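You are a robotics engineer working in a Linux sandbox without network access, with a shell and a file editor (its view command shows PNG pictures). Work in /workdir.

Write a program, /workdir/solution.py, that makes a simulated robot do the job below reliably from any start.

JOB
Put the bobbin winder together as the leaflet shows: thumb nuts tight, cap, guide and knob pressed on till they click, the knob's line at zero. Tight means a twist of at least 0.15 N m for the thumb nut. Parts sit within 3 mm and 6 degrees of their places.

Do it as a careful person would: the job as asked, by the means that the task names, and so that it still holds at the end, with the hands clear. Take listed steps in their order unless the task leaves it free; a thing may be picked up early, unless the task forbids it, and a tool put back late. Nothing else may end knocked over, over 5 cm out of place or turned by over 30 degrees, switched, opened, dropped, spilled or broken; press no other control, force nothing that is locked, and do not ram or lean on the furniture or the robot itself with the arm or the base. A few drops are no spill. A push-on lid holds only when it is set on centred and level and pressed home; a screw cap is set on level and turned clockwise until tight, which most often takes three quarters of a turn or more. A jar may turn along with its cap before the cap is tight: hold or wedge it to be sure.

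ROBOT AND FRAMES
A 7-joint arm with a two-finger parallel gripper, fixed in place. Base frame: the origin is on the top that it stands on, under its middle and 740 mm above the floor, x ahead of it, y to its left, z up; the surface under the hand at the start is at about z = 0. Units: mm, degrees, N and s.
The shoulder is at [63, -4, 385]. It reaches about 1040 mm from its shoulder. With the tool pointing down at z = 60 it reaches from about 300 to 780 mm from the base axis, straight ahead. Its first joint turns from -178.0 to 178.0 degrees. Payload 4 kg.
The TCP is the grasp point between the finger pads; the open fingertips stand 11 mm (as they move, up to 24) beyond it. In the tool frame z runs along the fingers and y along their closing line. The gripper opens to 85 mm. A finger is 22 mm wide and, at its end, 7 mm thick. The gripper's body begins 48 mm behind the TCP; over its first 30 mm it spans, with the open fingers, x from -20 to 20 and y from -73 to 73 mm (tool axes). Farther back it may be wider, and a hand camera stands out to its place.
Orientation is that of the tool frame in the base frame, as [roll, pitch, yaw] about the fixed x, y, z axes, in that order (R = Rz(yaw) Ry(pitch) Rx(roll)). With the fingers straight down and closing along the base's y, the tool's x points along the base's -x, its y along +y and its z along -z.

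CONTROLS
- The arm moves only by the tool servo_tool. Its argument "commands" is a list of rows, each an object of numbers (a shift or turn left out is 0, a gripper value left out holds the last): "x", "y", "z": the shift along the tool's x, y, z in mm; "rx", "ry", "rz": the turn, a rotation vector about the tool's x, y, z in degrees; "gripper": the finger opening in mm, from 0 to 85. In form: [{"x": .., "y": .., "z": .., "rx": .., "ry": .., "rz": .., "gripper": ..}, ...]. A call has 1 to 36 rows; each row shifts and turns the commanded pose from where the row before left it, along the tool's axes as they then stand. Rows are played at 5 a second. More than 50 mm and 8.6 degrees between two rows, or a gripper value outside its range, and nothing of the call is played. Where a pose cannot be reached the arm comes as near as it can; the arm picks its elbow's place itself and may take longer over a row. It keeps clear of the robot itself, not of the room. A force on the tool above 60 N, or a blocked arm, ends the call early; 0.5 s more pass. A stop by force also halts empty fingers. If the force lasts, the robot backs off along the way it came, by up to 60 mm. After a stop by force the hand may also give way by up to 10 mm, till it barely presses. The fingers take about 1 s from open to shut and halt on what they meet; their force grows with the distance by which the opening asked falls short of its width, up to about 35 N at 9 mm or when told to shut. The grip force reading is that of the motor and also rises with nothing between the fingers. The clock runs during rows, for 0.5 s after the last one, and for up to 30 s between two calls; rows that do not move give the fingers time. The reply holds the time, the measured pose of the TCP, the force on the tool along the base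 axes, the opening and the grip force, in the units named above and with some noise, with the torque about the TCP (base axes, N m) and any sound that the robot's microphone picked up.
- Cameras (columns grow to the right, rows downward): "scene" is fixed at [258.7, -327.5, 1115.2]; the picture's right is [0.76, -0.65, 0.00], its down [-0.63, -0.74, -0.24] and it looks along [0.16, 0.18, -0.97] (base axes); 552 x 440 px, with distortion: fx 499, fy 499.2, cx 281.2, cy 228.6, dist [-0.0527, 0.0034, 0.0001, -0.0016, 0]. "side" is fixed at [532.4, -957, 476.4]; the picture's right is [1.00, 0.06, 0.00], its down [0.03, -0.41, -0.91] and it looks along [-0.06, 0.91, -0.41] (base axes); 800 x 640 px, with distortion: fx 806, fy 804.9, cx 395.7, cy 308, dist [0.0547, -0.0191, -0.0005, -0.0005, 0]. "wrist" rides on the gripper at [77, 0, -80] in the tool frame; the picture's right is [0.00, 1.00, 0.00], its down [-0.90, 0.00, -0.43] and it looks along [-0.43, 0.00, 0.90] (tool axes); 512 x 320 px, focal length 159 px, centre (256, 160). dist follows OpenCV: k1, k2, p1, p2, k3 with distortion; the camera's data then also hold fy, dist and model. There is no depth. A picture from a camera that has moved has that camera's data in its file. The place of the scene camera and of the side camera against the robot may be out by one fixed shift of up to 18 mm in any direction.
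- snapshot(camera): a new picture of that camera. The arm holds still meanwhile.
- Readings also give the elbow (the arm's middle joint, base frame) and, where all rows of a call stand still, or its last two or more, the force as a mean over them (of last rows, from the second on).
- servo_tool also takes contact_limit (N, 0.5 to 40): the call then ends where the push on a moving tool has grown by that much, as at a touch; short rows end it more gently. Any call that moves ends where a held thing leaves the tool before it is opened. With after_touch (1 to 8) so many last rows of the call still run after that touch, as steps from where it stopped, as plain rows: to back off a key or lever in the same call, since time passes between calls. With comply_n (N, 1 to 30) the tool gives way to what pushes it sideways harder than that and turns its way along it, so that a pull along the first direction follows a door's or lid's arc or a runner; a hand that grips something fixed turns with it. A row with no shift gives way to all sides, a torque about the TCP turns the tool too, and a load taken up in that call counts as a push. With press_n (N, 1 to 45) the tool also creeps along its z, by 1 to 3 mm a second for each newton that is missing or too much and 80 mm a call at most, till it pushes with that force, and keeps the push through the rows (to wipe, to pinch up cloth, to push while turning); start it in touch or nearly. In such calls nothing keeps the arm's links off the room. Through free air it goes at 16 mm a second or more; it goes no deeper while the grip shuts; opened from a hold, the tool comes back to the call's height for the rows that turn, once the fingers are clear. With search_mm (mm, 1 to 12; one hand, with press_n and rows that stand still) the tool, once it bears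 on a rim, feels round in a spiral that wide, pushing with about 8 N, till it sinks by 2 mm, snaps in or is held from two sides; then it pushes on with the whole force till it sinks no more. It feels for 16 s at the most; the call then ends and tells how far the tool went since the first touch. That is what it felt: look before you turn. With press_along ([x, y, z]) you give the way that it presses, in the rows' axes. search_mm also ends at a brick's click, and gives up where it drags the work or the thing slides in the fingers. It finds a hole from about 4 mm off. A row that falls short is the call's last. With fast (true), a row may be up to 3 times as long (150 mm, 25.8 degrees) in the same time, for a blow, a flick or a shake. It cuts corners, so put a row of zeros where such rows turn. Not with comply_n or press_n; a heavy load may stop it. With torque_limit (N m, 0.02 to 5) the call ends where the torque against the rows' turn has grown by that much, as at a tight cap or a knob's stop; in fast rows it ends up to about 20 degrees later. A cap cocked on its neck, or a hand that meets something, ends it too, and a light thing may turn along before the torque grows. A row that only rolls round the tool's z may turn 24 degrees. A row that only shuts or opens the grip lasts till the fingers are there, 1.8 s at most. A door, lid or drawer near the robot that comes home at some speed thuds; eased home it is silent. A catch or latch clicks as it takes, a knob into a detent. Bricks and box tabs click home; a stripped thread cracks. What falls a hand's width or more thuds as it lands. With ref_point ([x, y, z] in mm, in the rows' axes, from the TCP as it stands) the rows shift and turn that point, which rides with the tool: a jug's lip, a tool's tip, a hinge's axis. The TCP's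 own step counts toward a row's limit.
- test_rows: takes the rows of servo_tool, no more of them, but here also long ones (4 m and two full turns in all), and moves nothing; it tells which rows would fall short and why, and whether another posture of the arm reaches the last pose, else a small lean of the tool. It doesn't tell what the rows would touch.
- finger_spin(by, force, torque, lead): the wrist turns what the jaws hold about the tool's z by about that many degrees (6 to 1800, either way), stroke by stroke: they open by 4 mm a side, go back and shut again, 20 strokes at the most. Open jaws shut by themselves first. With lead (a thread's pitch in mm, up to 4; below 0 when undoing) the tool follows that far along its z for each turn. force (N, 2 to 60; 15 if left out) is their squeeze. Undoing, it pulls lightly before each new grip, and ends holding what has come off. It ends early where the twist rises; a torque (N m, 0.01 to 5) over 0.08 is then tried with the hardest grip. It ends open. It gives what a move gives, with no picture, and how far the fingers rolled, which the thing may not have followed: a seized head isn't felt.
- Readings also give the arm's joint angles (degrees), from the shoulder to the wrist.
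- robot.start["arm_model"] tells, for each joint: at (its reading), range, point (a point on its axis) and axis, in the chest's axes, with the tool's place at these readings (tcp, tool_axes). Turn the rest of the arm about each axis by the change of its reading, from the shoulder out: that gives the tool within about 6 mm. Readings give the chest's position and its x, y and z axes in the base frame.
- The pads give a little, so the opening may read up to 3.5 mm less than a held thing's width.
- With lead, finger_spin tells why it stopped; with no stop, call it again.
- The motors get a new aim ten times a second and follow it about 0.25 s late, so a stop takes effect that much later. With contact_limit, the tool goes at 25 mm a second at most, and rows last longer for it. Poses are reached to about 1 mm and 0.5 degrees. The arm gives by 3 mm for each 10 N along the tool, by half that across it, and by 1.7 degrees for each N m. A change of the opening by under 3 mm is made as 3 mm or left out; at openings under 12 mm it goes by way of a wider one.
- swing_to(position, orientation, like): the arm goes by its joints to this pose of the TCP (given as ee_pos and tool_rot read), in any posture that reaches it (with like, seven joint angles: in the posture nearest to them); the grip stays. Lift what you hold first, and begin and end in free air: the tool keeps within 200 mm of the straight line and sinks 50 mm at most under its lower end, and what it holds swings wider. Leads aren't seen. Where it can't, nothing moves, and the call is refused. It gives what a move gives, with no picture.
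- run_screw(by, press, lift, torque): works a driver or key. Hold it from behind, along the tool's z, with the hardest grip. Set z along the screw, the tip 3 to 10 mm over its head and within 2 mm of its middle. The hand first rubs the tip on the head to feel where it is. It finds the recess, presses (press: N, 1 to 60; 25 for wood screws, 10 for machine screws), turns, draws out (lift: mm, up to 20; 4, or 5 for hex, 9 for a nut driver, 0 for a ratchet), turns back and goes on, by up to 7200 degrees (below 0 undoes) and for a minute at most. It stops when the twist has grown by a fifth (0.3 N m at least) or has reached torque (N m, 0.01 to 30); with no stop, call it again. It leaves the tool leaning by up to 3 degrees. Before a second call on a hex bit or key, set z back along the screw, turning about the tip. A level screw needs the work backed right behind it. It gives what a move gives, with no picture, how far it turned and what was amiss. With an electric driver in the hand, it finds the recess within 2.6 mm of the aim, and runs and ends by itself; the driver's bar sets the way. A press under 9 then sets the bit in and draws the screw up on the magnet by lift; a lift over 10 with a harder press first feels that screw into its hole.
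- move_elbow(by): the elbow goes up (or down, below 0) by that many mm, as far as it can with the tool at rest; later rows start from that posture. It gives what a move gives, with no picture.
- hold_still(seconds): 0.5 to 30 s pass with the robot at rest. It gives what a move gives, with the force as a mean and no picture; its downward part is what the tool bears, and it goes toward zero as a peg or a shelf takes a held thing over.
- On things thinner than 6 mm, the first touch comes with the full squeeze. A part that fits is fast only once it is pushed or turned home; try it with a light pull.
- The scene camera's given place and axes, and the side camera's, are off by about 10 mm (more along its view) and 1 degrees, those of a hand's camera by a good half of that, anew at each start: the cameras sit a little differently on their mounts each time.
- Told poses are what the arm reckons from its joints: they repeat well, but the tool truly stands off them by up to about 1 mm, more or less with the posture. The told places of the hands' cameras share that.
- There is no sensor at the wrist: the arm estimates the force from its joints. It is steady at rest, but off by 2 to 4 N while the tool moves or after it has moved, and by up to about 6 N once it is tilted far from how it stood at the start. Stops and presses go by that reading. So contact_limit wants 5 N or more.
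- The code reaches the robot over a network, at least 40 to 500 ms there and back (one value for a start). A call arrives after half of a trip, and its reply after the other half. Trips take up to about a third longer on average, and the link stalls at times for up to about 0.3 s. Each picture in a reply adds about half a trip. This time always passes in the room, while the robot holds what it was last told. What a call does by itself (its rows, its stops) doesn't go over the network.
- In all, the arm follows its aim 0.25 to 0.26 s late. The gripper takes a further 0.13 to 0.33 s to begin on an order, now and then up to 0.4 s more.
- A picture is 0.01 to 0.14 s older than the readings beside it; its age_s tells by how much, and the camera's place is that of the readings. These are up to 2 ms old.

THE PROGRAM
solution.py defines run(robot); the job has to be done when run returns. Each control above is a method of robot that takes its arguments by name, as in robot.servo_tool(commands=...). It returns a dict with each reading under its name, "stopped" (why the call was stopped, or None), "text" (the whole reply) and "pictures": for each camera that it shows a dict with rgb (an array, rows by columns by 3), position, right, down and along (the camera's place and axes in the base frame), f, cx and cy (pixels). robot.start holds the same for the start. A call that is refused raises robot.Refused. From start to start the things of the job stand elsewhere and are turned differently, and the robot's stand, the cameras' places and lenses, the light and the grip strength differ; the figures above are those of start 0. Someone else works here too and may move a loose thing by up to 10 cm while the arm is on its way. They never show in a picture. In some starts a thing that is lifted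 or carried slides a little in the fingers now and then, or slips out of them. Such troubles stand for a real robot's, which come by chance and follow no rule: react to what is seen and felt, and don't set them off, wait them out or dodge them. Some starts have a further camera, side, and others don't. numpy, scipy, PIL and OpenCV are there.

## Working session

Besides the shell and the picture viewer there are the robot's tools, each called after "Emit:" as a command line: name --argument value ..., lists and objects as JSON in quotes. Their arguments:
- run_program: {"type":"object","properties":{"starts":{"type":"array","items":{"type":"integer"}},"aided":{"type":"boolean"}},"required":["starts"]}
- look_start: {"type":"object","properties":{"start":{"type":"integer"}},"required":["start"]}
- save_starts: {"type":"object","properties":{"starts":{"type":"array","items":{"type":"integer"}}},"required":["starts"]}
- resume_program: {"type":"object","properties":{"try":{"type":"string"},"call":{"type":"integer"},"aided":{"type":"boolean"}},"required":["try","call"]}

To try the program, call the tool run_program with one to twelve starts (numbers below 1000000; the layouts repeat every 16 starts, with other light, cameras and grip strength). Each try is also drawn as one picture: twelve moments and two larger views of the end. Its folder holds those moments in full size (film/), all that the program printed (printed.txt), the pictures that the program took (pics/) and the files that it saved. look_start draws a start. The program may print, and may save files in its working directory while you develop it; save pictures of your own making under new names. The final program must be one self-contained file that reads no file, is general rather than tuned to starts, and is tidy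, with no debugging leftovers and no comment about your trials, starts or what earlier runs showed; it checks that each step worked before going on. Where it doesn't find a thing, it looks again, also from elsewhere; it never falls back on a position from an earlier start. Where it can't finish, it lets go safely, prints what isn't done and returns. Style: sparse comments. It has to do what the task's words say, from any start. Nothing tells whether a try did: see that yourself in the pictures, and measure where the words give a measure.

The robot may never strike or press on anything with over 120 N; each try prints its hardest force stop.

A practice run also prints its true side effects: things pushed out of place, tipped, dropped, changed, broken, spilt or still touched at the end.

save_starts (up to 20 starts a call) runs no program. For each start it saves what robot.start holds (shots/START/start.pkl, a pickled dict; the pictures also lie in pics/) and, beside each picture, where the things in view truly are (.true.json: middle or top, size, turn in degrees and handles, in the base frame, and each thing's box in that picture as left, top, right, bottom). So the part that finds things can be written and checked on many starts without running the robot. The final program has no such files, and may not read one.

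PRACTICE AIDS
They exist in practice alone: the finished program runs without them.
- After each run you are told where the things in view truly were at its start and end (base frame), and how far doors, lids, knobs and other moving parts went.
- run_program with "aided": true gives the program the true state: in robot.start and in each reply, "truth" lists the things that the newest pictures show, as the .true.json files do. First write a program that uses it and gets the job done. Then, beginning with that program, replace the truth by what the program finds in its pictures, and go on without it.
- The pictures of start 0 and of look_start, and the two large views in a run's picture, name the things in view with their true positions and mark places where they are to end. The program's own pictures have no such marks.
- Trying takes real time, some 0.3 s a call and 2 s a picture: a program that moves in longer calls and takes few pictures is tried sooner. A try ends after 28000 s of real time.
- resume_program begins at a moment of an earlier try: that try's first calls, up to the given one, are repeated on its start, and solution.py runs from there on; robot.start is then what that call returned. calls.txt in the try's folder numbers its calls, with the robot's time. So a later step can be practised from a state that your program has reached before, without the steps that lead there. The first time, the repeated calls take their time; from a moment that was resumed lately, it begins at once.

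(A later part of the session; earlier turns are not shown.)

```bash
cd /workdir && cat src/e_finding.py src/h_scout.py
```

```text
# ---------------------------------------------------------------- finding things

def wood_tint(tint):
    """The commonest tint that could be the bench's."""
    edges = [np.arange(0.1, 0.42, 0.01), np.arange(-0.58, -0.22, 0.01)]
    counts = np.histogram2d(tint[..., 0].ravel(), tint[..., 1].ravel(), edges)[0]
    counts = cv2.GaussianBlur(counts, (0, 0), 1.5, borderType=cv2.BORDER_CONSTANT)
    peaks = np.argwhere((counts == cv2.dilate(counts, np.ones((7, 7)))) & (counts > 0.25 * counts.max()))
    tints = peaks * 0.01 + [0.105, -0.575]
    return tints[np.argmin(tints[:, 1] - 0.5 * tints[:, 0])]


def wood_seen(view):
    """Points on the rim of the bench top as far as this view shows it."""
    mask = cv2.erode((view.wood & ~view.covered).astype(np.uint8), np.ones((3, 3)))
    rims = [c[:, 0] for c in cv2.findContours(mask, cv2.RETR_EXTERNAL, cv2.CHAIN_APPROX_NONE)[0]
            if cv2.contourArea(c) > 1500]
    points = view.on_level(np.vstack(rims + [np.zeros((0, 2))]), 0)
    return points[norm(points - view.eye, axis=1) < 3 * view.eye[2], :2]


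def hull(points):
    return cv2.convexHull(np.asarray(points, np.float32))[:, 0].astype(float)


def sides_of(polygon):
    """Outward normals and offsets of a convex polygon."""
    run = np.roll(polygon, -1, 0) - polygon
    normals = run[:, ::-1] * [1, -1] / norm(run, axis=1)[:, None]
    return normals, (normals * polygon).sum(1)


def inside(polygon, points):
    """How deep the points lie inside a convex polygon."""
    normals, offsets = sides_of(polygon)
    return (offsets - points[..., :2] @ normals.T).min(-1)


class Plan:
    """What the views say about a level grid over the bench."""

    def __init__(self, views, bench, cell):
        self.views, self.cell, self.corner = views, cell, bench.min(0) - 60
        xs, ys = (np.arange(a, b + 60, cell) for a, b in zip(self.corner, bench.max(0)))
        self.points = np.stack([*np.meshgrid(xs, ys), np.zeros((len(ys), len(xs)))], -1)

    def share(self, test, z):
        """In what share of the views each cell at this height passes the test."""
        hits = seen = 0
        for view in self.views:
            layers = (np.dstack([test(view), np.ones_like(view.wood)]) & ~view.covered[..., None]).astype(np.float32)
            values = sample(layers, view.project(self.points + z * UP), cv2.BORDER_CONSTANT)
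            hits, seen = hits + values[..., 0], seen + values[..., 1]
        return hits / (seen + 0.05)

    def match(self, layers, span, yaws, count=1):
        """The best poses for a pattern; layers are maps with the zones of the pattern that they should fill."""
        ticks = np.arange(-(span // self.cell), span // self.cell + 1) * self.cell
        x, y = np.meshgrid(ticks, ticks)
        found = []
        for yaw in yaws:
            c, s = np.cos(np.radians(yaw)), np.sin(np.radians(yaw))
            score = 1
            for values, zone in layers:
                kernel = zone(c * x + s * y, c * y - s * x).astype(np.float32)
                score = score * cv2.filter2D(values.astype(np.float32), -1, kernel / kernel.sum(),
                                             borderType=cv2.BORDER_CONSTANT)
            best = np.unravel_index(score.argmax(), score.shape)
            found.append((score[best], frame(self.points[best], yaw=yaw)))
        return sorted(found, key=lambda entry: -entry[0])[:count]


def is_pale(view):
    return (norm(view.tint - [-0.14, 0.22], axis=-1) < 0.17) & (view.light > 45) & ~view.wood


def find_housing(views, bench):
    plan = Plan(views, bench, 5)
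    bare = np.minimum(plan.share(lambda view: view.wood, 30) * 2, 1)
    body = plan.share(lambda view: is_pale(view) | view.coloured('green'), 45)

    def beyond(x, y):
        return np.maximum(abs(x) - 130, abs(y) - 70)

    score, pose = plan.match([(body, lambda x, y: beyond(x, y) < 0),
                              (bare, lambda x, y: abs(beyond(x, y) - 15) < 12)], 190, range(0, 180, 3))[0]
    green = cv2.GaussianBlur(plan.share(lambda view: view.coloured('green'), 65), (0, 0), 3)

    def greenness(option):
        spots = apply(option, [[*SOCKET, 0], [100, 26, 0]])[:, :2]
        return sample(green, (spots - plan.corner) / plan.cell).sum()

    return max((pose, pose @ frame(yaw=180)), key=greenness) if score > 0.3 else None


def find_leaflet(views, bench, housing):
    plan = Plan(views, bench, 8)
    bare = np.minimum(plan.share(lambda view: view.wood, 0) * 2, 1)
    bare[norm((plan.points - housing[:3, 3])[..., :2], axis=-1) < 110] = 1
    low, high = (plan.share(is_pale, z) for z in (30, 170))
    foot = (1 - bare) * (inside(bench, plan.points) > 60)
    score, pose = plan.match([(foot, lambda x, y: (abs(x) < 205) & (abs(y - 14) < 14)),
                              (bare, lambda x, y: ((abs(x) < 245) & (abs(y + 14) < 14))
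                               | ((abs(abs(x) - 232) < 14) & (abs(y) < 30))),
                              (low, lambda x, y: (abs(x) < 205) & (abs(y - 30 * LEAFLET_SLOPE) < 8)),
                              (high, lambda x, y: (abs(x) < 205) & (abs(y - 170 * LEAFLET_SLOPE) < 8))],
                             260, range(0, 360, 3))[0]
    return refit_leaflet(views, pose) if score > 0.1 else None


def refit_leaflet(views, pose):
    views = [view.cutout() for view in views]
    pose = best_shift(views, LEAFLET, pose, level_grid(30, 4), step=6, half=2)[0]
    return refine(views, LEAFLET, pose, (8, 8, 0, 0, 0, 3), reaches=(6, 4, 3, 2), step=5)[0]


def calibrate(views, housing, mount):
    """Where the camera truly sits on the hand, from views of the housing taken with different turns."""
    for reach in (24, 4):
        shifts = np.vstack([level_grid(reach, reach / 7) + z * UP for z in np.linspace(-0.6, 0.6, 5) * reach])
        sightings = []
        for view in views:
            pose = best_shift([view], HOUSING, housing, shifts, half=max(reach / 6 / view.grain(housing[:3, 3]), 0.9))[0]
            pose, quality = refine([view], HOUSING, pose, (5, 5, 8, 0.6, 0.6, 2), reaches=(4, 3, 2, 1.5, 1, 1))
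            if quality > 0.4 and Outline(view, HOUSING, pose).share > 0.55:
                sightings.append((view.told, inv(view.pose) @ pose, view.grain(pose[:3, 3])))
        if len(sightings) < 3:
            return None

        def misses(values):
            back = inv(nudged(housing, values[6:]) @ frame(DECK * UP))
            offs = [back @ told @ nudged(np.eye(4), values[:6]) @ seen @ frame(DECK * UP) for told, seen, _ in sightings]
            pose = nudged(housing, values[6:])
            return np.concatenate([np.r_[off[:3, 3] / [0.25, 0.25, 0.4], turn_of(off) / [0.15, 0.15, 0.1]] / grain
                                   for off, (_, _, grain) in zip(offs, sightings)]
                                  + [values[:6] / [10, 10, 10, 0.7, 0.7, 0.7], [pose[2, 3] / 0.4], pose[2, :2] / 0.002])

        values = least_squares(misses, np.r_[mount[:3, 3], turn_of(mount), np.zeros(6)], loss='soft_l1').x
        mount, housing = nudged(np.eye(4), values[:6]), nudged(housing, values[6:])
        for view in views:
            view.pose = view.told @ mount
    return mount, frame(housing[:3, 3], yaw=heading(housing[:, 0]))


def find_rack(views, bench, others):
    plan = Plan(views, bench, 4)

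    def over(name):
        return lambda x, y: np.hypot(abs(x + 140 - np.mean(PEGS[name])) - 60, y) < 11

    board = plan.share(lambda view: view.tint[..., 0] > 0.06, 12)
    score, pose = plan.match([(plan.share(lambda view: view.coloured('red'), 26), over('washer')),
                              (plan.share(lambda view: view.coloured('grey'), 26), over('disc')),
                              (board, lambda x, y: (abs(x + 25) < 135) & (abs(abs(y) - 23) < 7))],
                             165, range(0, 360, 3))[0]
    if score < 0.02:
        return None
    return refine(views, FULL_RACK, pose @ frame([-140, 0, 0]), (4, 4, 0, 0, 0, 2), others, (2.5, 2, 1.5, 1), step=2.5)[0]


def grown(mask, pixels):
    return cv2.dilate(mask, cv2.getStructuringElement(cv2.MORPH_ELLIPSE, (2 * pixels + 1,) * 2)) > 0


def blobs(view, known, bench):
    """Colours, middles and sizes of the patches on the bench that no known thing explains."""
    free = ~grown(view.mask(known), 2) & ~view.covered
    for colour in ('purple', 'red', 'green', 'blue', 'yellow', 'plain'):
        mask = (view.coloured(colour) & free).astype(np.uint8)
        mask = cv2.morphologyEx(cv2.morphologyEx(mask, cv2.MORPH_CLOSE, np.ones((2, 2))), cv2.MORPH_OPEN, np.ones((3, 3)))
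        free &= ~grown(mask, 2)
        _, _, stats, middles = cv2.connectedComponentsWithStats(mask)
        for (*corner, width, height, area), middle in zip(stats[1:], middles[1:]):
            point = view.on_level(middle, 8)
            area = area * view.grain(point) ** 2 * (view.pose[:3, 2] @ (point - view.eye)) / norm(point - view.eye)
            whole = min(corner) > 0 and (np.add(corner, [width, height]) < view.size).all()
            if whole and inside(bench, point) > 8 and norm(point - view.eye) < 2.2 * view.eye[2] and 60 < area < 7000:
                yield colour, middle, area


def best_views(views, points, others, count=3):
    """The closest views that show most of the points."""
    chosen = []
    for view in sorted(views, key=lambda view: norm(points[0] - view.eye)):
        if len(chosen) == count or chosen and norm(points[0] - view.eye) > 1.5 * norm(points[0] - chosen[0].eye):
            break
        if view.shows(points, others, shrink=0).mean() > 0.7:
            chosen.append(view)
    return chosen


def colour_match(view, kind, pose):
    """From 0 to 1: whether the part's colour fills its outline and ends there."""
    family, core = view.coloured('plain' if kind.colour in PLAIN else kind.colour), apply(pose, kind.core)
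    if core[:, 2].min() > DECK - 8:
        return min(1.0, 0.15 + view.share(family | view.coloured('glare'), core) / 0.6)
    body = view.mask([(kind.shape, pose)])
    rim = grown(body, 3) & ~grown(body, 1) & ~view.covered
    fill = view.share(view.coloured(kind.colour) | view.coloured('glare'), core)
    alike = abs(np.log((view.light + 10) / (np.median(sample(view.light, view.project(core))) + 10))) < 0.35
    spill = (family & alike)[rim].mean() if rim.any() else 1.0
    return min(1.0, 0.15 + fill / 0.6) * (1 - spill) ** 2


def judge(views, kind, pose, others, slack=(2, 2, 0.5, 0, 0, 8)):
    """Fits a resting part to the views; returns a score from 0 to 1 and the pose."""
    round_and_upright = not kind.period and abs(pose[2, 2]) > 0.99
    slack = (*slack[:5], 0 if round_and_upright else slack[5])
    pose, quality = refine(views, kind.shape, pose, slack, others, (2, 1.5, 1, 1), pivot=kind.centre)
    return quality * np.mean([colour_match(view, kind, pose) for view in views]), pose


def guesses_near(views, kind, stance, spot, reach, others=()):
    """For each turn of a part that rests so near the spot, its likeliest pose and a rough score."""
    period = (180 if kind.flips else 360) if stance == 'lying' else kind.period
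    shifts = level_grid(reach, max(0.9 * views[0].grain(spot), 1.2))
    poses = [kind.resting(turn([0, 0, yaw]) @ kind.stances[stance], spot)
             for yaw in np.arange(0, max(period, 1), 8 if kind.shape.radius > 50 else 15)]
    return [best_shift(views, kind.shape, pose, shifts, others) for pose in poses]


def best_of(guesses, count, views, kind, others):
    fits = [judge(views, kind, pose, others) for pose, _ in sorted(guesses, key=lambda guess: -guess[1])[:count]]
    return max(fits, key=lambda fit: fit[0], default=(0.0, None))


def identify(view, views, kinds, colour, pixel, area, others):
    """The kinds that a patch could be, each with its best score and pose."""
    views = best_views(views, view.on_level(pixel, 10) + np.vstack([level_grid(10, 10), 15 * UP]), others) or [view]
    options = {}
    for kind in kinds:
        if kind.colour != colour and not (colour == 'plain' and kind.colour in PLAIN):
            continue
        for stance, rotation in kind.stances.items():
            spot = view.on_level(pixel, apply(kind.resting(rotation), kind.centre)[2]) * [1, 1, 0]
            if fits_patch(view, kind, kind.resting(rotation, spot), area):
                guesses = guesses_near(views[:2], kind, stance, spot, 7)
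                score, pose = best_of(guesses, 3 if stance == kind.usual else 1, views, kind, others)
                score *= 1 if stance == kind.usual else 0.85
                if score > options.get(kind, (0.1,))[0]:
                    options[kind] = score, pose
    return options


def seek(views, kind, spots, reach, others):
    """The best score and pose for a part that rests in any stance near one of the spots, clear of other things."""
    fits = []
    for stance in kind.stances:
        guesses = [guess for spot in spots for guess in guesses_near(views, kind, stance, spot, reach, others)]
        free = (guess for guess in sorted(guesses, key=lambda guess: -guess[1])
                if not any(overlap((kind.shape, guess[0]), other) for other in others))
        fits.append(best_of(itertools.islice(free, 3 + len(spots) // 4), 99, views, kind, others))
    print('   seek', kind.name, {s: (round(float(f[0]), 2), f[1] is not None and apply(f[1], kind.centre).round().tolist()) for s, f in zip(kind.stances, fits)})  #DBG
    return max(fits, key=lambda fit: fit[0])


def overlap(one, other):
    """Whether either of two placed shapes reaches into the other."""
    if norm(np.subtract(*(apply(pose, shape.middle) for shape, pose in (one, other)))) > one[0].radius + other[0].radius:
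        return False
    for (shape, pose), (guest, place) in ((one, other), (other, one)):
        points = apply(inv(pose) @ place, guest.skin())
        points = points[norm(points - shape.middle, axis=1) < shape.radius]
        if any((points @ piece.normals.T < piece.offsets - 1.2).all(1).any() for piece in shape.pieces):
            return True
    return False


def fits_patch(view, kind, pose, area):
    """Whether the part, so placed, is about the size and the shade of the patch."""
    core = apply(pose, kind.core)
    ray = core.mean(0) - view.eye
    size = cv2.contourArea(cv2.convexHull(view.project(core).astype(np.float32))) / 0.75 ** 2
    size *= view.grain(core.mean(0)) ** 2 * (view.pose[:3, 2] @ ray) / norm(ray)
    return 0.25 < area / size < (9 if kind.name == 'bobbin' else 3)
# ---------------------------------------------------------------- looking round

class Scout:
    """Moves the camera about to fill in the bench."""

    def __init__(self, hand, bench):
        self.hand, self.bench = hand, bench
        self.home = hand.footprint()
        self.rounds, self.dead_ends = 0, []

    def space(self, without=None, floor=0.0):
        fence = hull(np.vstack([self.bench.outline, self.home]))
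        return Space(self.hand.arm, self.bench.things(without), fence, floor)

    def visit(self, pose, joints, space):
        """A view from this pose, or None if there is no free way to it."""
        points = self.hand.arm.forward(joints[None])[1][0]
        if min(space.room(pose, self.hand.gap), space.arm_room(pose, points)) < 12:
            return None
        try:
            self.hand.travel(pose, joints, space, berths=(28, 14))
        except NoWay:
            return None
        return self.hand.look()

    def stations(self, height, spacing):
        """Reachable poses that turn the camera to the ground; they differ from round to round."""
        poses, phase = [], 0.37 * self.rounds % 1
        self.rounds += 1
        for radius in np.arange(130 + phase * spacing, 850, spacing):
            for bearing in np.arange(phase, 2 * np.pi * radius / spacing) * np.degrees(spacing / radius):
                position = self.hand.arm.foot + turn([0, 0, bearing]) @ [radius, 0, height]
                poses += [frame(position, pointing_down(bearing + yaw, tilt))
                          for yaw, tilt in ((0, 28), (0, 45), (80, 22), (-80, 22), (0, -10))]
        joints, costs = self.hand.arm.postures(poses)
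        return [(pose, q) for pose, q, cost in zip(poses, joints, costs) if cost < 3]

    def sweep(self, floor, margin, least):
        """Yields views from above the floor, till the bench and a margin round it have been seen."""
        cells = level_grid(1500, 40) + self.hand.arm.foot
        unseen, stations = np.ones(len(cells), bool), self.stations(floor + 45, 0.3 * floor + 70)
        for _ in range(20):
            space, fixtures = self.space(floor=floor), self.bench.fixtures()
            wanted = np.nonzero(unseen & (inside(self.bench.outline, cells) > -margin))[0]

            def covered(view, screens):
                near = wanted[norm((cells[wanted] - view.eye)[:, :2], axis=1) < 1.2 * view.eye[2]]
                return near[view.shows(cells[near], screens, 12)]

            def worth(station, screens):
                count = len(covered(self.hand.view.moved(station[0]), screens))
                return count / (1 + abs(station[1] - self.hand.joints).max() / 200) * (count >= least)

            ranked = sorted((s for s in stations if space.room(s[0], self.hand.gap) > 12), key=lambda s: -worth(s, ()))
            scored = [(worth(station, fixtures), station) for station in ranked[:40]]
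            views = (self.visit(*station, space) for score, station in sorted(scored, key=lambda s: -s[0]) if score)
            view = next(filter(None, views), None)
            if view is None:
                return
            unseen[covered(view, fixtures)] = False
            yield view

    def views_of(self, point, distance, floor, count):
        """Views of a point from well spread sides and slants."""
        poses = []
        for yaw, tilt in itertools.product(range(0, 360, 20), (5, 22, 42)):
            pose = frame(rotation=pointing_down(yaw, tilt))
            camera = self.hand.view.moved(pose).pose
            poses.append(shifted(pose, point - apply(camera, [0, -0.1 * distance, distance])))
        options = [(pose, q) for pose, q, cost in zip(poses, *self.hand.arm.postures(poses)) if cost < 4]
        space, views = self.space(floor=floor), []

        def novelty(option):
            turns = [norm(turn_of(inv(view.tool) @ option[0])) for view in views]
            return min(turns + [62]) - 0.12 * abs(option[1] - self.hand.joints).max()

        while options and len(views) < count:
            options.sort(key=novelty)
            views += filter(None, [self.visit(*options.pop(), space)])
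        return views or [self.hand.look()]

    def survey(self):
        """Finds the fixtures from on high, then the camera's place on the hand, then the loose parts."""
        hand, bench = self.hand, self.bench
        views = [hand.view]
        bench.widen(views)
        hand.glide(shifted(hand.tool, max(0, 350 - hand.tool[2, 3]) * UP))
        for _ in range(3):
            for view in self.sweep(300, 120, 25):
                views.append(view)
                bench.widen([view])
            if bench.find_fixtures(views):
                break
        else:
            raise Trouble('the housing, the leaflet or the rack was not found')
        for distance in (210, 260, 310):
            close = self.views_of(apply(bench.housing, DECK * UP), distance, 120, 7)
            found = calibrate(close, bench.housing, hand.mount)
            if found:
                break
        else:
            raise Trouble('the housing could not be measured')
        hand.mount, bench.housing = found
        for view in views:
            view.pose = view.told @ hand.mount
        bench.outline = None
        bench.widen(views + close)
        bench.refit_fixtures(views + close)
        low = list(self.sweep(110, -10, 4))
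        bench.refit_fixtures(low + close)
        bench.scan(low + close)

    def search(self, near=None):
        """Looks for the parts that are missing, first where one was lost."""
        bench = self.bench
        looks = [self.search_bench, self.search_housing, self.search_rack]
        if near is not None:
            tops = (self.search_housing, HOUSING, bench.housing), (self.search_rack, RACK, bench.rack)
            first = [look for look, shape, pose in tops if inside(hull(apply(pose, shape.corners)[:, :2]), near) > -80]
            looks = [lambda: bench.scan(self.views_of(near, 230, 110, 2))] + sorted(looks, key=lambda look: look not in first)
        for look in looks:
            if bench.missing():
                look()

    def search_bench(self):
        for view in itertools.chain(self.sweep(110, 0, 4), self.sweep(180, 0, 4)):
            self.bench.scan([view])
            if not self.bench.missing():
                return

    def search_housing(self):
        bench, step = self.bench, self.bench.steps[0]
        views = self.views_of(apply(bench.housing, DECK * UP), 230, 130, 4)
        bench.scan(views)
        if step.kind in bench.missing():
            part = Part({step.kind: (0, bench.housing @ step.seat)}, 'pin')
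            part.options[step.kind] = bench.on_pin(part, views)
            bench.parts += [part] * bool(part.score > 0.55)
        bench.comb(views, bench.housing, [(x, y, DECK) for x in np.linspace(-108, 108, 7) for y in (-52, -17, 17, 52)])

    def search_rack(self):
        bench = self.bench
        views = self.views_of(apply(bench.rack, [115, 0, RACK_TOP]), 240, 130, 3)
        bench.scan(views)
        for part in bench.rack_parts():
            if part.kind in bench.missing() and all(norm(part.centre - other.centre) > 15 for other in bench.parts):
                part.stirred, part.misses = True, 2
                bench.parts.append(part)
                bench.review(part, views)
        bench.comb(views, bench.rack, [(x, y, RACK_TOP) for x in np.linspace(20, 236, 7) for y in (-15, 15)])
```

```bash
cd /workdir && cat src/f_arm.py src/d_vision.py
```

```text
# ---------------------------------------------------------------- the arm

class Arm:
    """Kinematics from the robot's own model, for many postures at once."""

    def __init__(self, start):
        model = start['arm_model']
        chest = frame(start['chest position'], np.array(start['chest axes']).T)
        self.rest, self.limits = np.array(model['at'], float), np.array(model['range'], float)
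        self.points = apply(chest, model['point'])
        axes = np.array(model['axis']) @ chest[:3, :3].T
        self.axes = axes / norm(axes, axis=1)[:, None]
        self.tool = chest @ frame(model['tcp'], Rotation.from_matrix(np.array(model['tool_axes']).T).as_matrix())
        self.skew = np.cross(np.eye(3), self.axes[:, None])
        self.foot = self.points[0] * [1, 1, 0]

    def forward(self, joints):
        """Tool poses, and the points and axes of the joints."""
        angles = np.radians(joints - self.rest)[..., None, None]
        turns = np.eye(3) + np.sin(angles) * self.skew + (1 - np.cos(angles)) * (self.skew @ self.skew)
        rotation, shift = np.tile(np.eye(3), (len(joints), 1, 1)), np.zeros((len(joints), 3))
        points, axes = [], []
        for number, (point, axis) in enumerate(zip(self.points, self.axes)):
            points.append(rotation @ point + shift)
            axes.append(rotation @ axis)
            rotation = rotation @ turns[:, number]
            shift = points[-1] - rotation @ point
        poses = np.tile(np.eye(4), (len(joints), 1, 1))
        poses[:, :3, :3], poses[:, :3, 3] = rotation, shift
        return poses @ self.tool, np.stack(points, 1), np.stack(axes, 1)

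    def solve(self, poses, seeds, rounds=25):
        """Joints that reach the poses with the seeds' upper-arm twist, and how far inside their range."""
        joints, free = np.array(seeds, float), [0, 1, 3, 4, 5, 6]
        todo = np.arange(len(joints))
        for _ in range(rounds):
            now, points, axes = self.forward(joints[todo])
            twist = Rotation.from_matrix(poses[todo, :3, :3] @ now[:, :3, :3].transpose(0, 2, 1)).as_rotvec()
            error = np.hstack([(poses[todo, :3, 3] - now[:, :3, 3]) / 300, twist])
            slope = np.concatenate([np.cross(axes, now[:, None, :3, 3] - points) / 300, axes], 2)[:, free]
            step = np.linalg.solve(slope @ slope.transpose(0, 2, 1) + 3e-4 * np.eye(6), slope @ error[..., None])[..., 0]
            step *= np.minimum(1, 0.6 / (abs(step).max(1, keepdims=True) + 1e-9))
            joints[np.ix_(todo, free)] += np.degrees(step)
            todo = todo[abs(error).max(1) > 3e-3]
            if not len(todo):
                break
        joints = wrap(joints)
        spare = self.spare(joints).min(1)
        spare[todo] = -np.inf
        return joints, spare

    def spare(self, joints):
        return np.minimum(joints - self.limits[:, 0], self.limits[:, 1] - joints)

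    def postures(self, poses):
        """For each pose its easiest posture and a cost, which is infinite out of reach."""
        poses, twists = np.array(poses), np.array([0, 30, -30, 60, -60])
        wrists = poses[:, :3, 3] - 310 * poses[:, :3, 2] - self.foot
        bearing = np.degrees(np.arctan2(wrists[:, 1], wrists[:, 0]))
        seeds = np.tile([0.0, 45, 0, 95, 0, 40, 0], (len(poses), len(twists), 1))
        seeds[..., 0], seeds[..., 2] = bearing[:, None] + 0.6 * twists, twists
        seeds, goals = seeds.reshape(-1, 7), np.repeat(poses, len(twists), 0)
        off = self.forward(seeds)[0][:, :3, :3].transpose(0, 2, 1) @ goals[:, :3, :3]
        roll = np.degrees(np.arctan2(off[:, 1, 0] - off[:, 0, 1], off[:, 0, 0] + off[:, 1, 1]))
        seeds[:, 6] = roll * np.sign(self.axes[6] @ self.tool[:3, 2])
        joints, spare = self.solve(goals, seeds)
        flipped = wrap(joints * [1, 1, 1, 1, 1, -1, 1] + [0, 0, 0, 0, 180, 0, 180])
        joints = np.stack([joints, flipped], 1)
        room = self.spare(joints)
        cost = ((np.maximum(0, 1 - room / [25, 15, 25, 12, 35, 15, 40]) ** 2 * [3, 3, 3, 2, 3, 3, 3]).sum(-1)
                + np.maximum(0, 1 - abs(joints[..., 5]) / 25) + np.maximum(0, 1 - joints[..., 3] / 40) * 3
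                + (abs(joints[..., 2]) / 70) ** 2 + (abs(joints[..., 4]) / 130) ** 2)
        usable = (room > [3, 3, 3, 1, 8, 3, 8]).all(-1) & np.isfinite(spare)[:, None] & (joints[..., 3] > 15)
        cost = np.where(usable, cost, np.inf).reshape(len(poses), -1)
        best, rows = cost.argmin(1), np.arange(len(poses))
        return joints.reshape(len(poses), -1, 7)[rows, best], cost[rows, best]

    def plain_routes(self, ends):
        """Ways between two postures, direct or lifted at either end; shortest first."""
        lifted = []
        for joints, tool in zip(ends, self.forward(ends)[0]):
            out = (tool[:3, 3] - self.foot) * [1, 1, 0]
            inward = out * (420 / norm(out) - 1)
            poses = np.array([shifted(tool, rise * UP + pull * inward)
                              for rise, pull in ((70, 0), (150, 0), (150, 0.5), (250, 0.2), (250, 0.8), (380, 0.8))])
            found, spare = self.solve(poses, np.tile(joints, (len(poses), 1)))
            found = found[(spare > 2) & (abs(found - joints).max(1) < 100) & (poses[:, 2, 3] < 560)]
            lifted.append([[]] + [[q] for q in found] + [[joints - [0, lean, 0, 0, 0, 0, 0]] for lean in (15, 30)])
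        routes = [[ends[0], *a, *b, ends[1]] for a in lifted[0] for b in lifted[1]]
        return sorted(routes, key=lambda route: abs(np.diff(route, axis=0))[:, :6].max(1).sum() + 10 * len(route))

    def sought_route(self, ends, is_free):
        """A way found by growing a tree of postures from either end, or None."""
        low = np.maximum(ends.min(0) - [35, 40, 25, 35, 40, 40, 50], self.limits[:, 0] + 6)
        high = np.minimum(ends.max(0) + [35, 5, 25, 10, 40, 40, 50], self.limits[:, 1] - 6)
        trees = [[ends[0]]], [[ends[1]]]
        for number in range(300):
            own, other = trees[number % 2], trees[1 - number % 2]
            aim = CHANCE.uniform(low, high)
            branch = min(own, key=lambda branch: stride(branch[-1], aim))
            bud = branch[-1] + (aim - branch[-1]) * min(1, CHANCE.uniform(40, 300) / stride(branch[-1], aim))
            if is_free(branch[-1], bud):
                own.append(branch + [bud])
                facing = min(other, key=lambda branch: stride(branch[-1], bud))
                if is_free(bud, facing[-1]):
                    route = (own[-1] + facing[::-1])[::-1 if number % 2 else 1]
                    for i in reversed(range(1, len(route) - 1)):
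                        if is_free(route[i - 1], route[i + 1]):
                            del route[i]
                    return route
        return None


def box_distances(points, boxes, most=45):
    """How far each box is from the nearest point, up to most; points are given as three rows."""
    low, high = boxes[:, ::2].astype(np.float32), boxes[:, 1::2].astype(np.float32)
    near = ((points > low.min(0)[:, None] - most) & (points < high.max(0)[:, None] + most)).all(0)
    squares = 0
    for row, a, b in zip(points[:, near], low.T[..., None], high.T[..., None]):
        squares = squares + (row - np.clip(row, a, b)) ** 2
    return np.sqrt(squares.min(1, initial=most ** 2))


class Space:
    """What the hand and the arm have to keep clear of: things, a floor, and a fence round the bench."""
    MARGINS = np.array([1.5] * 4 + [4] * 4 + [6, 6, 8, 8, 8, 10])

    def __init__(self, arm, things, fence, floor=0.0):
        self.arm, self.floor = arm, floor
        self.normals, self.offsets = sides_of(fence)
        points = np.vstack([apply(pose, shape.skin()) for shape, pose in things])
        self.points = np.ascontiguousarray(points.T, np.float32)
        self.tall = points[(points[:, 2] > 90) & (norm((points - arm.foot)[:, :2], axis=1) > 60)][::2]

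    def seen_from(self, pose):
        back = inv(pose).astype(np.float32)
        return back[:3, :3] @ self.points + back[:3, 3:]

    def room(self, tool, gap, load=None):
        """Distance to spare round the hand; load is a held shape with its pose in the tool's frame."""
        boxes = hand_boxes(gap)
        # The very tips are meant to come close to whatever bears a part.
        boxes[:4, 5] -= [6, 6, 3, 3]
        ways = np.vstack([-UP, np.c_[self.normals, np.zeros(len(self.normals))]])
        turned_ways = (ways @ tool[:3, :3])[:, None]
        extents = np.maximum(boxes[:, ::2] * turned_ways, boxes[:, 1::2] * turned_ways).sum(-1)
        planes = (np.r_[-self.floor, self.offsets - 10] - ways @ tool[:3, 3])[:, None] - extents
        room = (np.minimum(box_distances(self.seen_from(tool), boxes), planes.min(0)) - self.MARGINS).min()
        if load is not None:
            shape, pose = load
            bounds = np.stack([shape.corners.min(0), shape.corners.max(0)], 1).reshape(1, 6)
            lowest = apply(tool @ pose, shape.corners)[:, 2].min()
            room = min(room, box_distances(self.seen_from(tool @ pose), bounds)[0] - 2, lowest - 2)
        return room

    def arm_room(self, tool, joint_points):
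        chain = [*joint_points[[1, 3, 5]], apply(tool, [0, 0, -190])]
        room = np.inf
        for a, b, radius in zip(chain, chain[1:], (60, 60, 55)):
            share = np.clip((self.tall - a) @ (b - a) / ((b - a) @ (b - a)), 0, 1)
            nearest = norm(self.tall - a - share[:, None] * (b - a), axis=1).min()
            room = min(room, min(nearest, b[2], (self.offsets - self.normals @ b[:2]).min()) - radius)
        return room

    def room_along(self, poses, gap, least=0.0):
        room, way = np.inf, [poses[0]]
        for pose in poses[1:]:
            way += between(way[-1], pose, 16, 8)
        for tool in sorted(way, key=lambda tool: tool[2, 3]):
            room = min(room, self.room(tool, gap))
            if room < least:
                break
        return room

    def clearances(self, joints, gap, load):
        """Yields the number and the room of each posture, the lowest tool first."""
        tools, points, _ = self.arm.forward(joints)
        for i in np.argsort(tools[:, 2, 3]):
            yield i, min(self.room(tools[i], gap, load), self.arm_room(tools[i], points[i]))

    def routes(self, ends, gap, load, berths):
        """Yields free ways between two postures, with a wide berth first; it narrows toward the ends."""
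        marks = np.array([[0, 0, 0, 1], [90, 0, -100, 1]]).T
        places = self.arm.forward(ends)[0] @ marks
        tight = [min(room, 0) for _, room in sorted(self.clearances(ends, gap, load))]

        def is_free(*route):
            joints = np.vstack([np.linspace(a, b, int(stride(a, b) / 8) + 2) for a, b in zip(route, route[1:])])
            gone = norm((self.arm.forward(joints)[0] @ marks)[:, None] - places, axis=2).max(-1)
            least = np.minimum((tight + 0.25 * gone).min(1) - 3, berth)
            return all(room >= least[i] for i, room in self.clearances(joints, gap, load))

        plain = self.arm.plain_routes(ends)
        for berth in berths:
            yield from (route for route in plain if is_free(*route))
            if berth < 20:
                yield from filter(None, (self.arm.sought_route(ends, is_free) for _ in range(2)))


def stride(a, b):
    """A measure of how far the arm sweeps between two postures."""
    return abs(b - a) @ [4, 4, 3, 3, 2, 2, 1]


def between(start, end, step, angle, least=1):
    """Poses on the straight way from start to end."""
    shift, twist = end[:3, 3] - start[:3, 3], turn_of(end[:3, :3] @ start[:3, :3].T)
    count = max(int(max(norm(shift) / step, norm(twist) / angle)) + 1, least)
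    return [nudged(start, np.r_[shift, twist] * i / count) for i in range(1, count + 1)]


def rows_through(poses):
    steps = [inv(a) @ b for a, b in zip(poses, poses[1:])]
    return [dict(zip(('x', 'y', 'z', 'rx', 'ry', 'rz'), map(float, np.r_[s[:3, 3], turn_of(s)]))) for s in steps]


class Hand:
    """The robot's controls, with its latest readings."""

    def __init__(self, robot):
        self.robot, self.arm = robot, Arm(robot.start)
        self.holding, self.clicked = None, False
        self.note(robot.start)
        picture = robot.start['pictures']['wrist']
        self.aim, self.camera, self.mount = self.tool, inv(self.tool) @ camera_pose(picture), np.eye(4)
        self.wood = wood_tint(tint_of(picture['rgb']))
        self.view = View(picture, self.camera, self.mount, self.tool, self.gap, self.wood)

    def note(self, reply):
        self.reply = reply
        self.tool = frame(reply['ee_pos'], Rotation.from_euler('xyz', reply['tool_rot'], degrees=True).as_matrix())
        self.joints, self.gap = np.array(reply['joint angles'], float), reply['finger_gap']
        self.clicked |= bool(re.search(r'heard:.*(snap|click)', reply['text']))

    def call(self, name, aim=None, **arguments):
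        """Runs a control and returns why it stopped early, or None; aim is the pose that it asks for."""
        self.note(getattr(self.robot, name)(**arguments))
        trace(self, name, arguments)  #DBG
        stopped = self.reply['stopped']
        # The arm lands with some scatter, which is not to be carried into the next rows.
        near = aim is not None and not stopped and apart(aim, self.tool)[0] < 1.5
        self.aim = between(aim, self.tool, np.inf, np.inf, 2)[0] if near else self.tool
        if self.holding and self.holding.has_gone(stopped):
            self.holding = None
            raise Lost('the part slipped out of the fingers')
        return stopped

    def wait(self, seconds=0.5):
        self.call('hold_still', self.aim, seconds=seconds)

    def look(self):
        self.wait()
        reply = self.robot.snapshot(camera='wrist')
        self.view = View(reply['pictures']['wrist'], self.camera, self.mount, self.tool, self.gap, self.wood)
        keep(self, reply)  #DBG
        return self.view

    def footprint(self):
        """Points round the ground that the arm now covers."""
        joints = self.arm.forward(self.joints[None])[1][0]
        return np.vstack([circle(85, 0, point)[:, :2] for point in joints[[1, 3, 5]]]
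                         + [circle(40, 0, apply(self.tool, point))[:, :2]
                            for point in itertools.product((-50, 90), (-65, 65), (0,))])

    def grip(self, opening):
        self.holding = None
        self.call('servo_tool', self.aim, commands=[{'gripper': float(opening)}])

    def glide(self, *poses, step=25.0, **limits):
        """Moves on straight lines through the poses; returns why it stopped early, or None."""
        path = [self.aim]
        for pose in poses:
            path += between(path[-1], pose, step, 6)
        for first in range(0, len(path) - 1, 36):
            leg = path[first:first + 37]
            stopped = self.call('servo_tool', leg[-1], commands=rows_through(leg), **limits)
            if stopped:
                return stopped
        return None

    def press_down(self, force, seconds, **search):
        self.call('servo_tool', commands=[{}] * int(5 * seconds), press_n=force,
                  press_along=(-self.tool[2, :3]).tolist(), **search)

    def swing(self, pose, joints):
        maybe_drop(self, joints)  #DBG
        angles = Rotation.from_matrix(pose[:3, :3]).as_euler('xyz', degrees=True)
        stopped = self.call('swing_to', pose, position=pose[:3, 3].tolist(), orientation=angles.tolist(),
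                            like=joints.tolist())
        if stopped:
            raise Trouble(f'the arm was stopped on its way: {stopped}')

    def travel(self, pose, joints, space, load=None, berths=(28, 14, 4)):
        """Swings to the pose by a free route."""
        for refusals in range(4):
            routes = space.routes(np.array([self.joints, joints]), self.gap, load, berths)
            route = next(itertools.islice(routes, refusals, None), None)
            if route is None:
                break
            try:
                for stop in route[1:]:
                    legs = int(abs(stop - self.joints)[:6].max() / 60) + 1
                    for leg in np.linspace(self.joints, stop, legs + 1)[1:]:
                        self.swing(pose if np.allclose(leg, joints) else self.arm.forward(leg[None])[0][0], leg)
                return
            except self.robot.Refused:
                print('   refused', self.joints, leg.round(), joints.round())  #DBG
                continue
        raise NoWay('no free way there')
# ---------------------------------------------------------------- pictures

def camera_pose(picture):
    axes = np.stack([picture['right'], picture['down'], picture['along']], 1)
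    return frame(picture['position'], Rotation.from_matrix(axes).as_matrix())


def sample(image, pixels, border=cv2.BORDER_REPLICATE):
    flat = pixels.reshape(-1, 2).astype(np.float32)
    width = 1024
    grid = np.resize(flat, (len(flat) // width + 1, width, 2))
    values = cv2.remap(image, grid, None, cv2.INTER_LINEAR, borderMode=border)
    return values.reshape(-1, *image.shape[2:])[:len(flat)].reshape(pixels.shape[:-1] + image.shape[2:])


def tint_of(rgb):
    """Red and blue against green, which light and shade leave nearly alone."""
    logs = np.log(cv2.GaussianBlur(np.asarray(rgb)[..., :3].astype(np.float32), (0, 0), 0.8) + 8)
    return np.stack([logs[..., 0] - logs[..., 1], logs[..., 2] - logs[..., 1]], -1)


class View:
    """A picture from the hand's camera; tints are taken against that of the bench."""

    def __init__(self, picture, camera, mount, tool, gap, wood):
        self.told = tool @ camera
        self.pose = self.told @ mount
        self.tool, self.gap = tool, gap
        self.focal, self.centre = picture['f'], np.array([picture['cx'], picture['cy']]) - 0.5
        self.rgb = np.asarray(picture['rgb'])[..., :3].astype(np.float32)
        self.size = np.array(self.rgb.shape[1::-1])
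        self.smooth = cv2.GaussianBlur(self.rgb, (0, 0), 0.5)
        self.tint, self.light = tint_of(self.rgb) - np.float32(wood), self.smooth.mean(-1)
        deeper, across = self.tint @ np.float32([0.45, -0.89]), self.tint @ np.float32([0.89, 0.45])
        self.wood = np.hypot(np.where(deeper > 0, deeper / 0.19, deeper / 0.11), across / 0.095) < 1
        self.colours = {}
        self.hand = Shape([piece for bounds in hand_boxes(gap)[:10] for piece in box(*bounds)])
        self.covered = cv2.dilate(self.mask([(self.hand, tool)]), np.ones((5, 5))) > 0

    def mask(self, things):
        image = np.zeros(self.light.shape, np.uint8)
        for shape, pose in things:
            for piece in shape.pieces:
                corners = self.project(apply(pose, np.vstack([piece.low, piece.high])))
                cv2.fillConvexPoly(image, cv2.convexHull((corners * 8).round().astype(np.int32)), 1, shift=3)
        return image

    def coloured(self, name):
        if not self.colours:
            red, blue, wood = self.tint[..., 0], self.tint[..., 1], self.wood.astype(np.float32)
            usual = np.median(self.light[self.wood]) if self.wood.any() else self.light.mean()
            near, weight = (cv2.blur(image, (41, 41)) for image in (self.light * wood, wood))
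            light = self.light * (weight + 0.01) / (near + 0.01 * usual)
            plain = (blue > 0.13) & (blue < 0.45) & (red > -0.3) & (red < 0.1)
            self.colours = {'red': (red > 0.27) & (blue > -0.12), 'green': (red < -0.27) & (blue < 0.33),
                            'blue': (blue > 0.45) & (red < -0.12), 'purple': (blue > 0.42) & (red > -0.08),
                            'yellow': (blue < -0.27) | ((light > 1.3) & (blue < 0.1) & ~self.wood),
                            'black': plain & (light < 0.62), 'grey': plain & (light > 0.45),
                            'white': plain & (light > 0.85), 'plain': plain, 'glare': self.light > 232}
        return self.colours[name]

    def share(self, mask, points):
        return sample(mask.astype(np.float32), self.project(points)).mean()

    def moved(self, tool):
        """The same camera with the hand elsewhere, to tell what it would show."""
        view = copy.copy(self)
        view.pose, view.tool = tool @ inv(self.tool) @ self.pose, tool
        return view

    def cutout(self):
        """The same view with no edges but those of the bare bench."""
        view = copy.copy(self)
        view.smooth = cv2.GaussianBlur(self.wood.astype(np.float32), (0, 0), 1)[..., None] * np.float32([60, 60])
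        return view

    @property
    def eye(self):
        return self.pose[:3, 3]

    def project(self, points):
        local = (points - self.eye) @ self.pose[:3, :3]
        return local[..., :2] / np.maximum(local[..., 2:], 1.0) * self.focal + self.centre

    def on_level(self, pixels, z):
        """Where the rays through these pixels meet the level z."""
        flat = (np.asarray(pixels, float) - self.centre) / self.focal
        rays = np.concatenate([flat, np.ones_like(flat[..., :1])], -1) @ self.pose[:3, :3].T
        return self.eye + rays * (z - self.eye[2]) / np.minimum(rays[..., 2:], -1e-3)

    def grain(self, point):
        """The size of a pixel at this point."""
        return max((point - self.eye) @ self.pose[:3, 2], 1.0) / self.focal

    def shows(self, points, others=(), border=3, shrink=-1.5):
        pixels = self.project(points)
        seen = ((pixels > border) & (pixels < self.size - 1 - border)).all(-1)
        columns, rows = pixels[seen].round().astype(int).T
        hand = [(self.hand, self.tool)] if self.covered[rows, columns].any() else []
        for shape, pose in [*hand, *others]:
            back, index = inv(pose), np.nonzero(seen)[0]
            if len(index):
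                seen[index] = ~shape.hides(apply(back, self.eye), apply(back, points[index]), shrink)
        return seen


class Outline:
    """The visible edges of a shape in one view."""

    def __init__(self, view, shape, pose, others=(), step=1.5):
        self.view = view
        eye = apply(inv(pose), view.eye)
        points, tangents, outer = shape.contour(eye, step * view.grain(apply(pose, shape.middle)))
        clear = ~shape.hides(eye, points, 0.12)
        points, tangents, outer = points[clear], tangents[clear], outer[clear]
        seen = view.shows(apply(pose, points), others)
        self.share = seen.mean() if len(seen) else 0.0
        self.points, self.outer = points[seen], outer[seen]
        run = self.pixels(pose, tangents[seen] * 0.1) - self.pixels(pose)
        self.normals = run[:, ::-1] * [1, -1] / np.maximum(norm(run, axis=1), 1e-9)[:, None]

    def pixels(self, pose, offset=0.0):
        return self.view.project(apply(pose, self.points + offset))

    def gradient(self, pixels, normals, half):
        """The slope of the picture across these points, and its brightness there."""
        a, b = (sample(self.view.smooth, pixels + s * normals) for s in (half, -half))
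        return norm(a - b, axis=-1) / (2 * half), norm(a + b, axis=-1) / 2 + 40

    def strength(self, poses, half):
        """For each pose, how well edges in the picture back each point up, summed."""
        points = np.einsum('kij,nj->kni', poses[:, :3, :3], self.points) + poses[:, None, :3, 3]
        value = np.divide(*self.gradient(self.view.project(points), self.normals, half))
        return (value / (value + 0.054 / half)).sum(1)

    def find(self, pose, reach):
        """The nearest strong edge across each point: its pixel and a weight, 0 where there is none."""
        offsets = np.arange(-reach - 0.5, reach + 0.51, 0.25)
        base = self.pixels(pose)
        normals = self.normals[:, None]
        value, brightness = self.gradient(base[:, None] + offsets[:, None] * normals, normals, 0.6)
        middle, contrast = value[:, 2:-2], (value / brightness)[:, 2:-2]
        peaks = (middle >= value[:, 1:-3]) & (middle >= value[:, 3:-1]) & (contrast > 0.025)
        liked = peaks * contrast * np.exp(-(offsets[2:-2] / reach) ** 2)
        rows, best = np.arange(len(base)), liked.argmax(1) + 2
        left, top, right = (value[rows, best + k] for k in (-2, 0, 2))
        fine = np.clip(0.25 * (right - left) / np.maximum(2 * top - left - right, 1e-6), -0.3, 0.3)
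        found = (peaks * contrast)[rows, best - 2]
        return base + (offsets[best] + fine)[:, None] * self.normals, found / (found + 0.06)

    def misses(self, pose, targets):
        return ((self.pixels(pose) - targets) * self.normals).sum(1)


def agreement(weights, misses):
    """The share of the edges that were found where they should be."""
    return np.mean(np.minimum(weights / 0.5, 1) * np.exp(-(misses / 0.7) ** 2)) if len(weights) else 0.0


def outer_agreement(view, shape, pose):
    line = Outline(view, shape, pose)
    if not line.outer.any():
        return 0.0
    targets, weights = line.find(pose, 1)
    return agreement(weights[line.outer], line.misses(pose, targets)[line.outer])


def outlines(views, shape, pose, others=(), step=1.5):
    found = [Outline(view, shape, pose, others, step) for view in views]
    return [outline for outline in found if len(outline.points) >= 4]


def best_shift(views, shape, pose, shifts, others=(), step=2.5, half=0.9):
    """The shift that lays the shape's edges best on those of the pictures, and its score."""
    lines = outlines(views, shape, pose, others, step)
    if not lines:
        return pose, 0.0
    poses = np.repeat(pose[None], len(shifts), 0)
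    poses[:, :3, 3] += shifts
    score = sum(line.strength(poses, half) for line in lines) / sum(len(line.points) for line in lines)
    return poses[score.argmax()], score.max()


def level_grid(reach, step):
    ticks = np.arange(-(reach // step), reach // step + 1) * step
    return np.array([(x, y, 0) for x in ticks for y in ticks if np.hypot(x, y) <= reach + 1e-6])


def refine(views, shape, pose, slack, others=(), reaches=(2.5, 1.5, 1, 1), axes=np.eye(3), step=1.5,
           pivot=(0, 0, 0)):
    """Fits the pose to the pictures' edges; slack is the leeway of its six freedoms along axes.

    Returns the pose and its agreement with the edges.
    """
    basis = np.kron(np.eye(2), axes) * np.asarray(slack, float)
    start, back = pose @ frame(pivot), inv(frame(pivot))
    state, quality, lines = np.zeros(6), 0.0, []
    for number, reach in enumerate(reaches):
        if number < 2:
            lines = outlines(views, shape, pose, others, step)
        if not lines:
            break
        targets, weights = zip(*(line.find(pose, reach) for line in lines))
        weight = np.concatenate(weights)

        def misses(values):
            moved = nudged(start, basis @ values) @ back
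            return np.concatenate([line.misses(moved, t) for line, t in zip(lines, targets)])

        miss = misses(state)
        slope = np.stack([(misses(state + d) - miss) / 0.01 if s else 0 * miss
                          for d, s in zip(np.eye(6) * 0.01, slack)], 1)
        change = np.zeros(6)
        for _ in range(4):
            w = 2 * weight / (1 + ((miss + slope @ change) / (0.35 * reach)) ** 2)
            change = -np.linalg.solve(slope.T @ (w[:, None] * slope) + np.eye(6), slope.T @ (w * miss) + state)
        state = state + change
        pose = nudged(start, basis @ state) @ back
        quality = agreement(weight, miss + slope @ change)
    return pose, quality


def track(views, shape, pose, others, least):
    """Fits a big thing that stands on the bench, seeking ever wider if it has moved; None if that fails."""
    middle = frame(shape.middle)
    grain = views[0].grain(apply(pose, shape.middle))
    for reach, spacing, swing in ((0, 1, 0), (16, 2, 3), (120, 5, 30)):
        guesses = [best_shift(views, shape, pose @ middle @ frame(yaw=yaw) @ inv(middle), level_grid(reach, spacing),
                              others, 2 + spacing, max(0.6 * spacing / grain, 0.9)) for yaw in range(-swing, swing + 1, 3)]
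        found = max(guesses, key=lambda guess: guess[1])[0]
        if reach:
            found = refine(views, shape, found, (4, 4, 0, 0, 0, 2), others, (4, 3, 2), step=3, pivot=shape.middle)[0]
        found, quality = refine(views, shape, found, (1.5, 1.5, 0.6, 0, 0, 0.5), others, step=2, pivot=shape.middle)
        print('   track', len(shape.pieces), reach, round(quality, 2), (found - pose)[:3, 3].round(1), turn_of(inv(pose) @ found)[2].round(2))  #DBG
        if quality > least:
            return found
    return None
```

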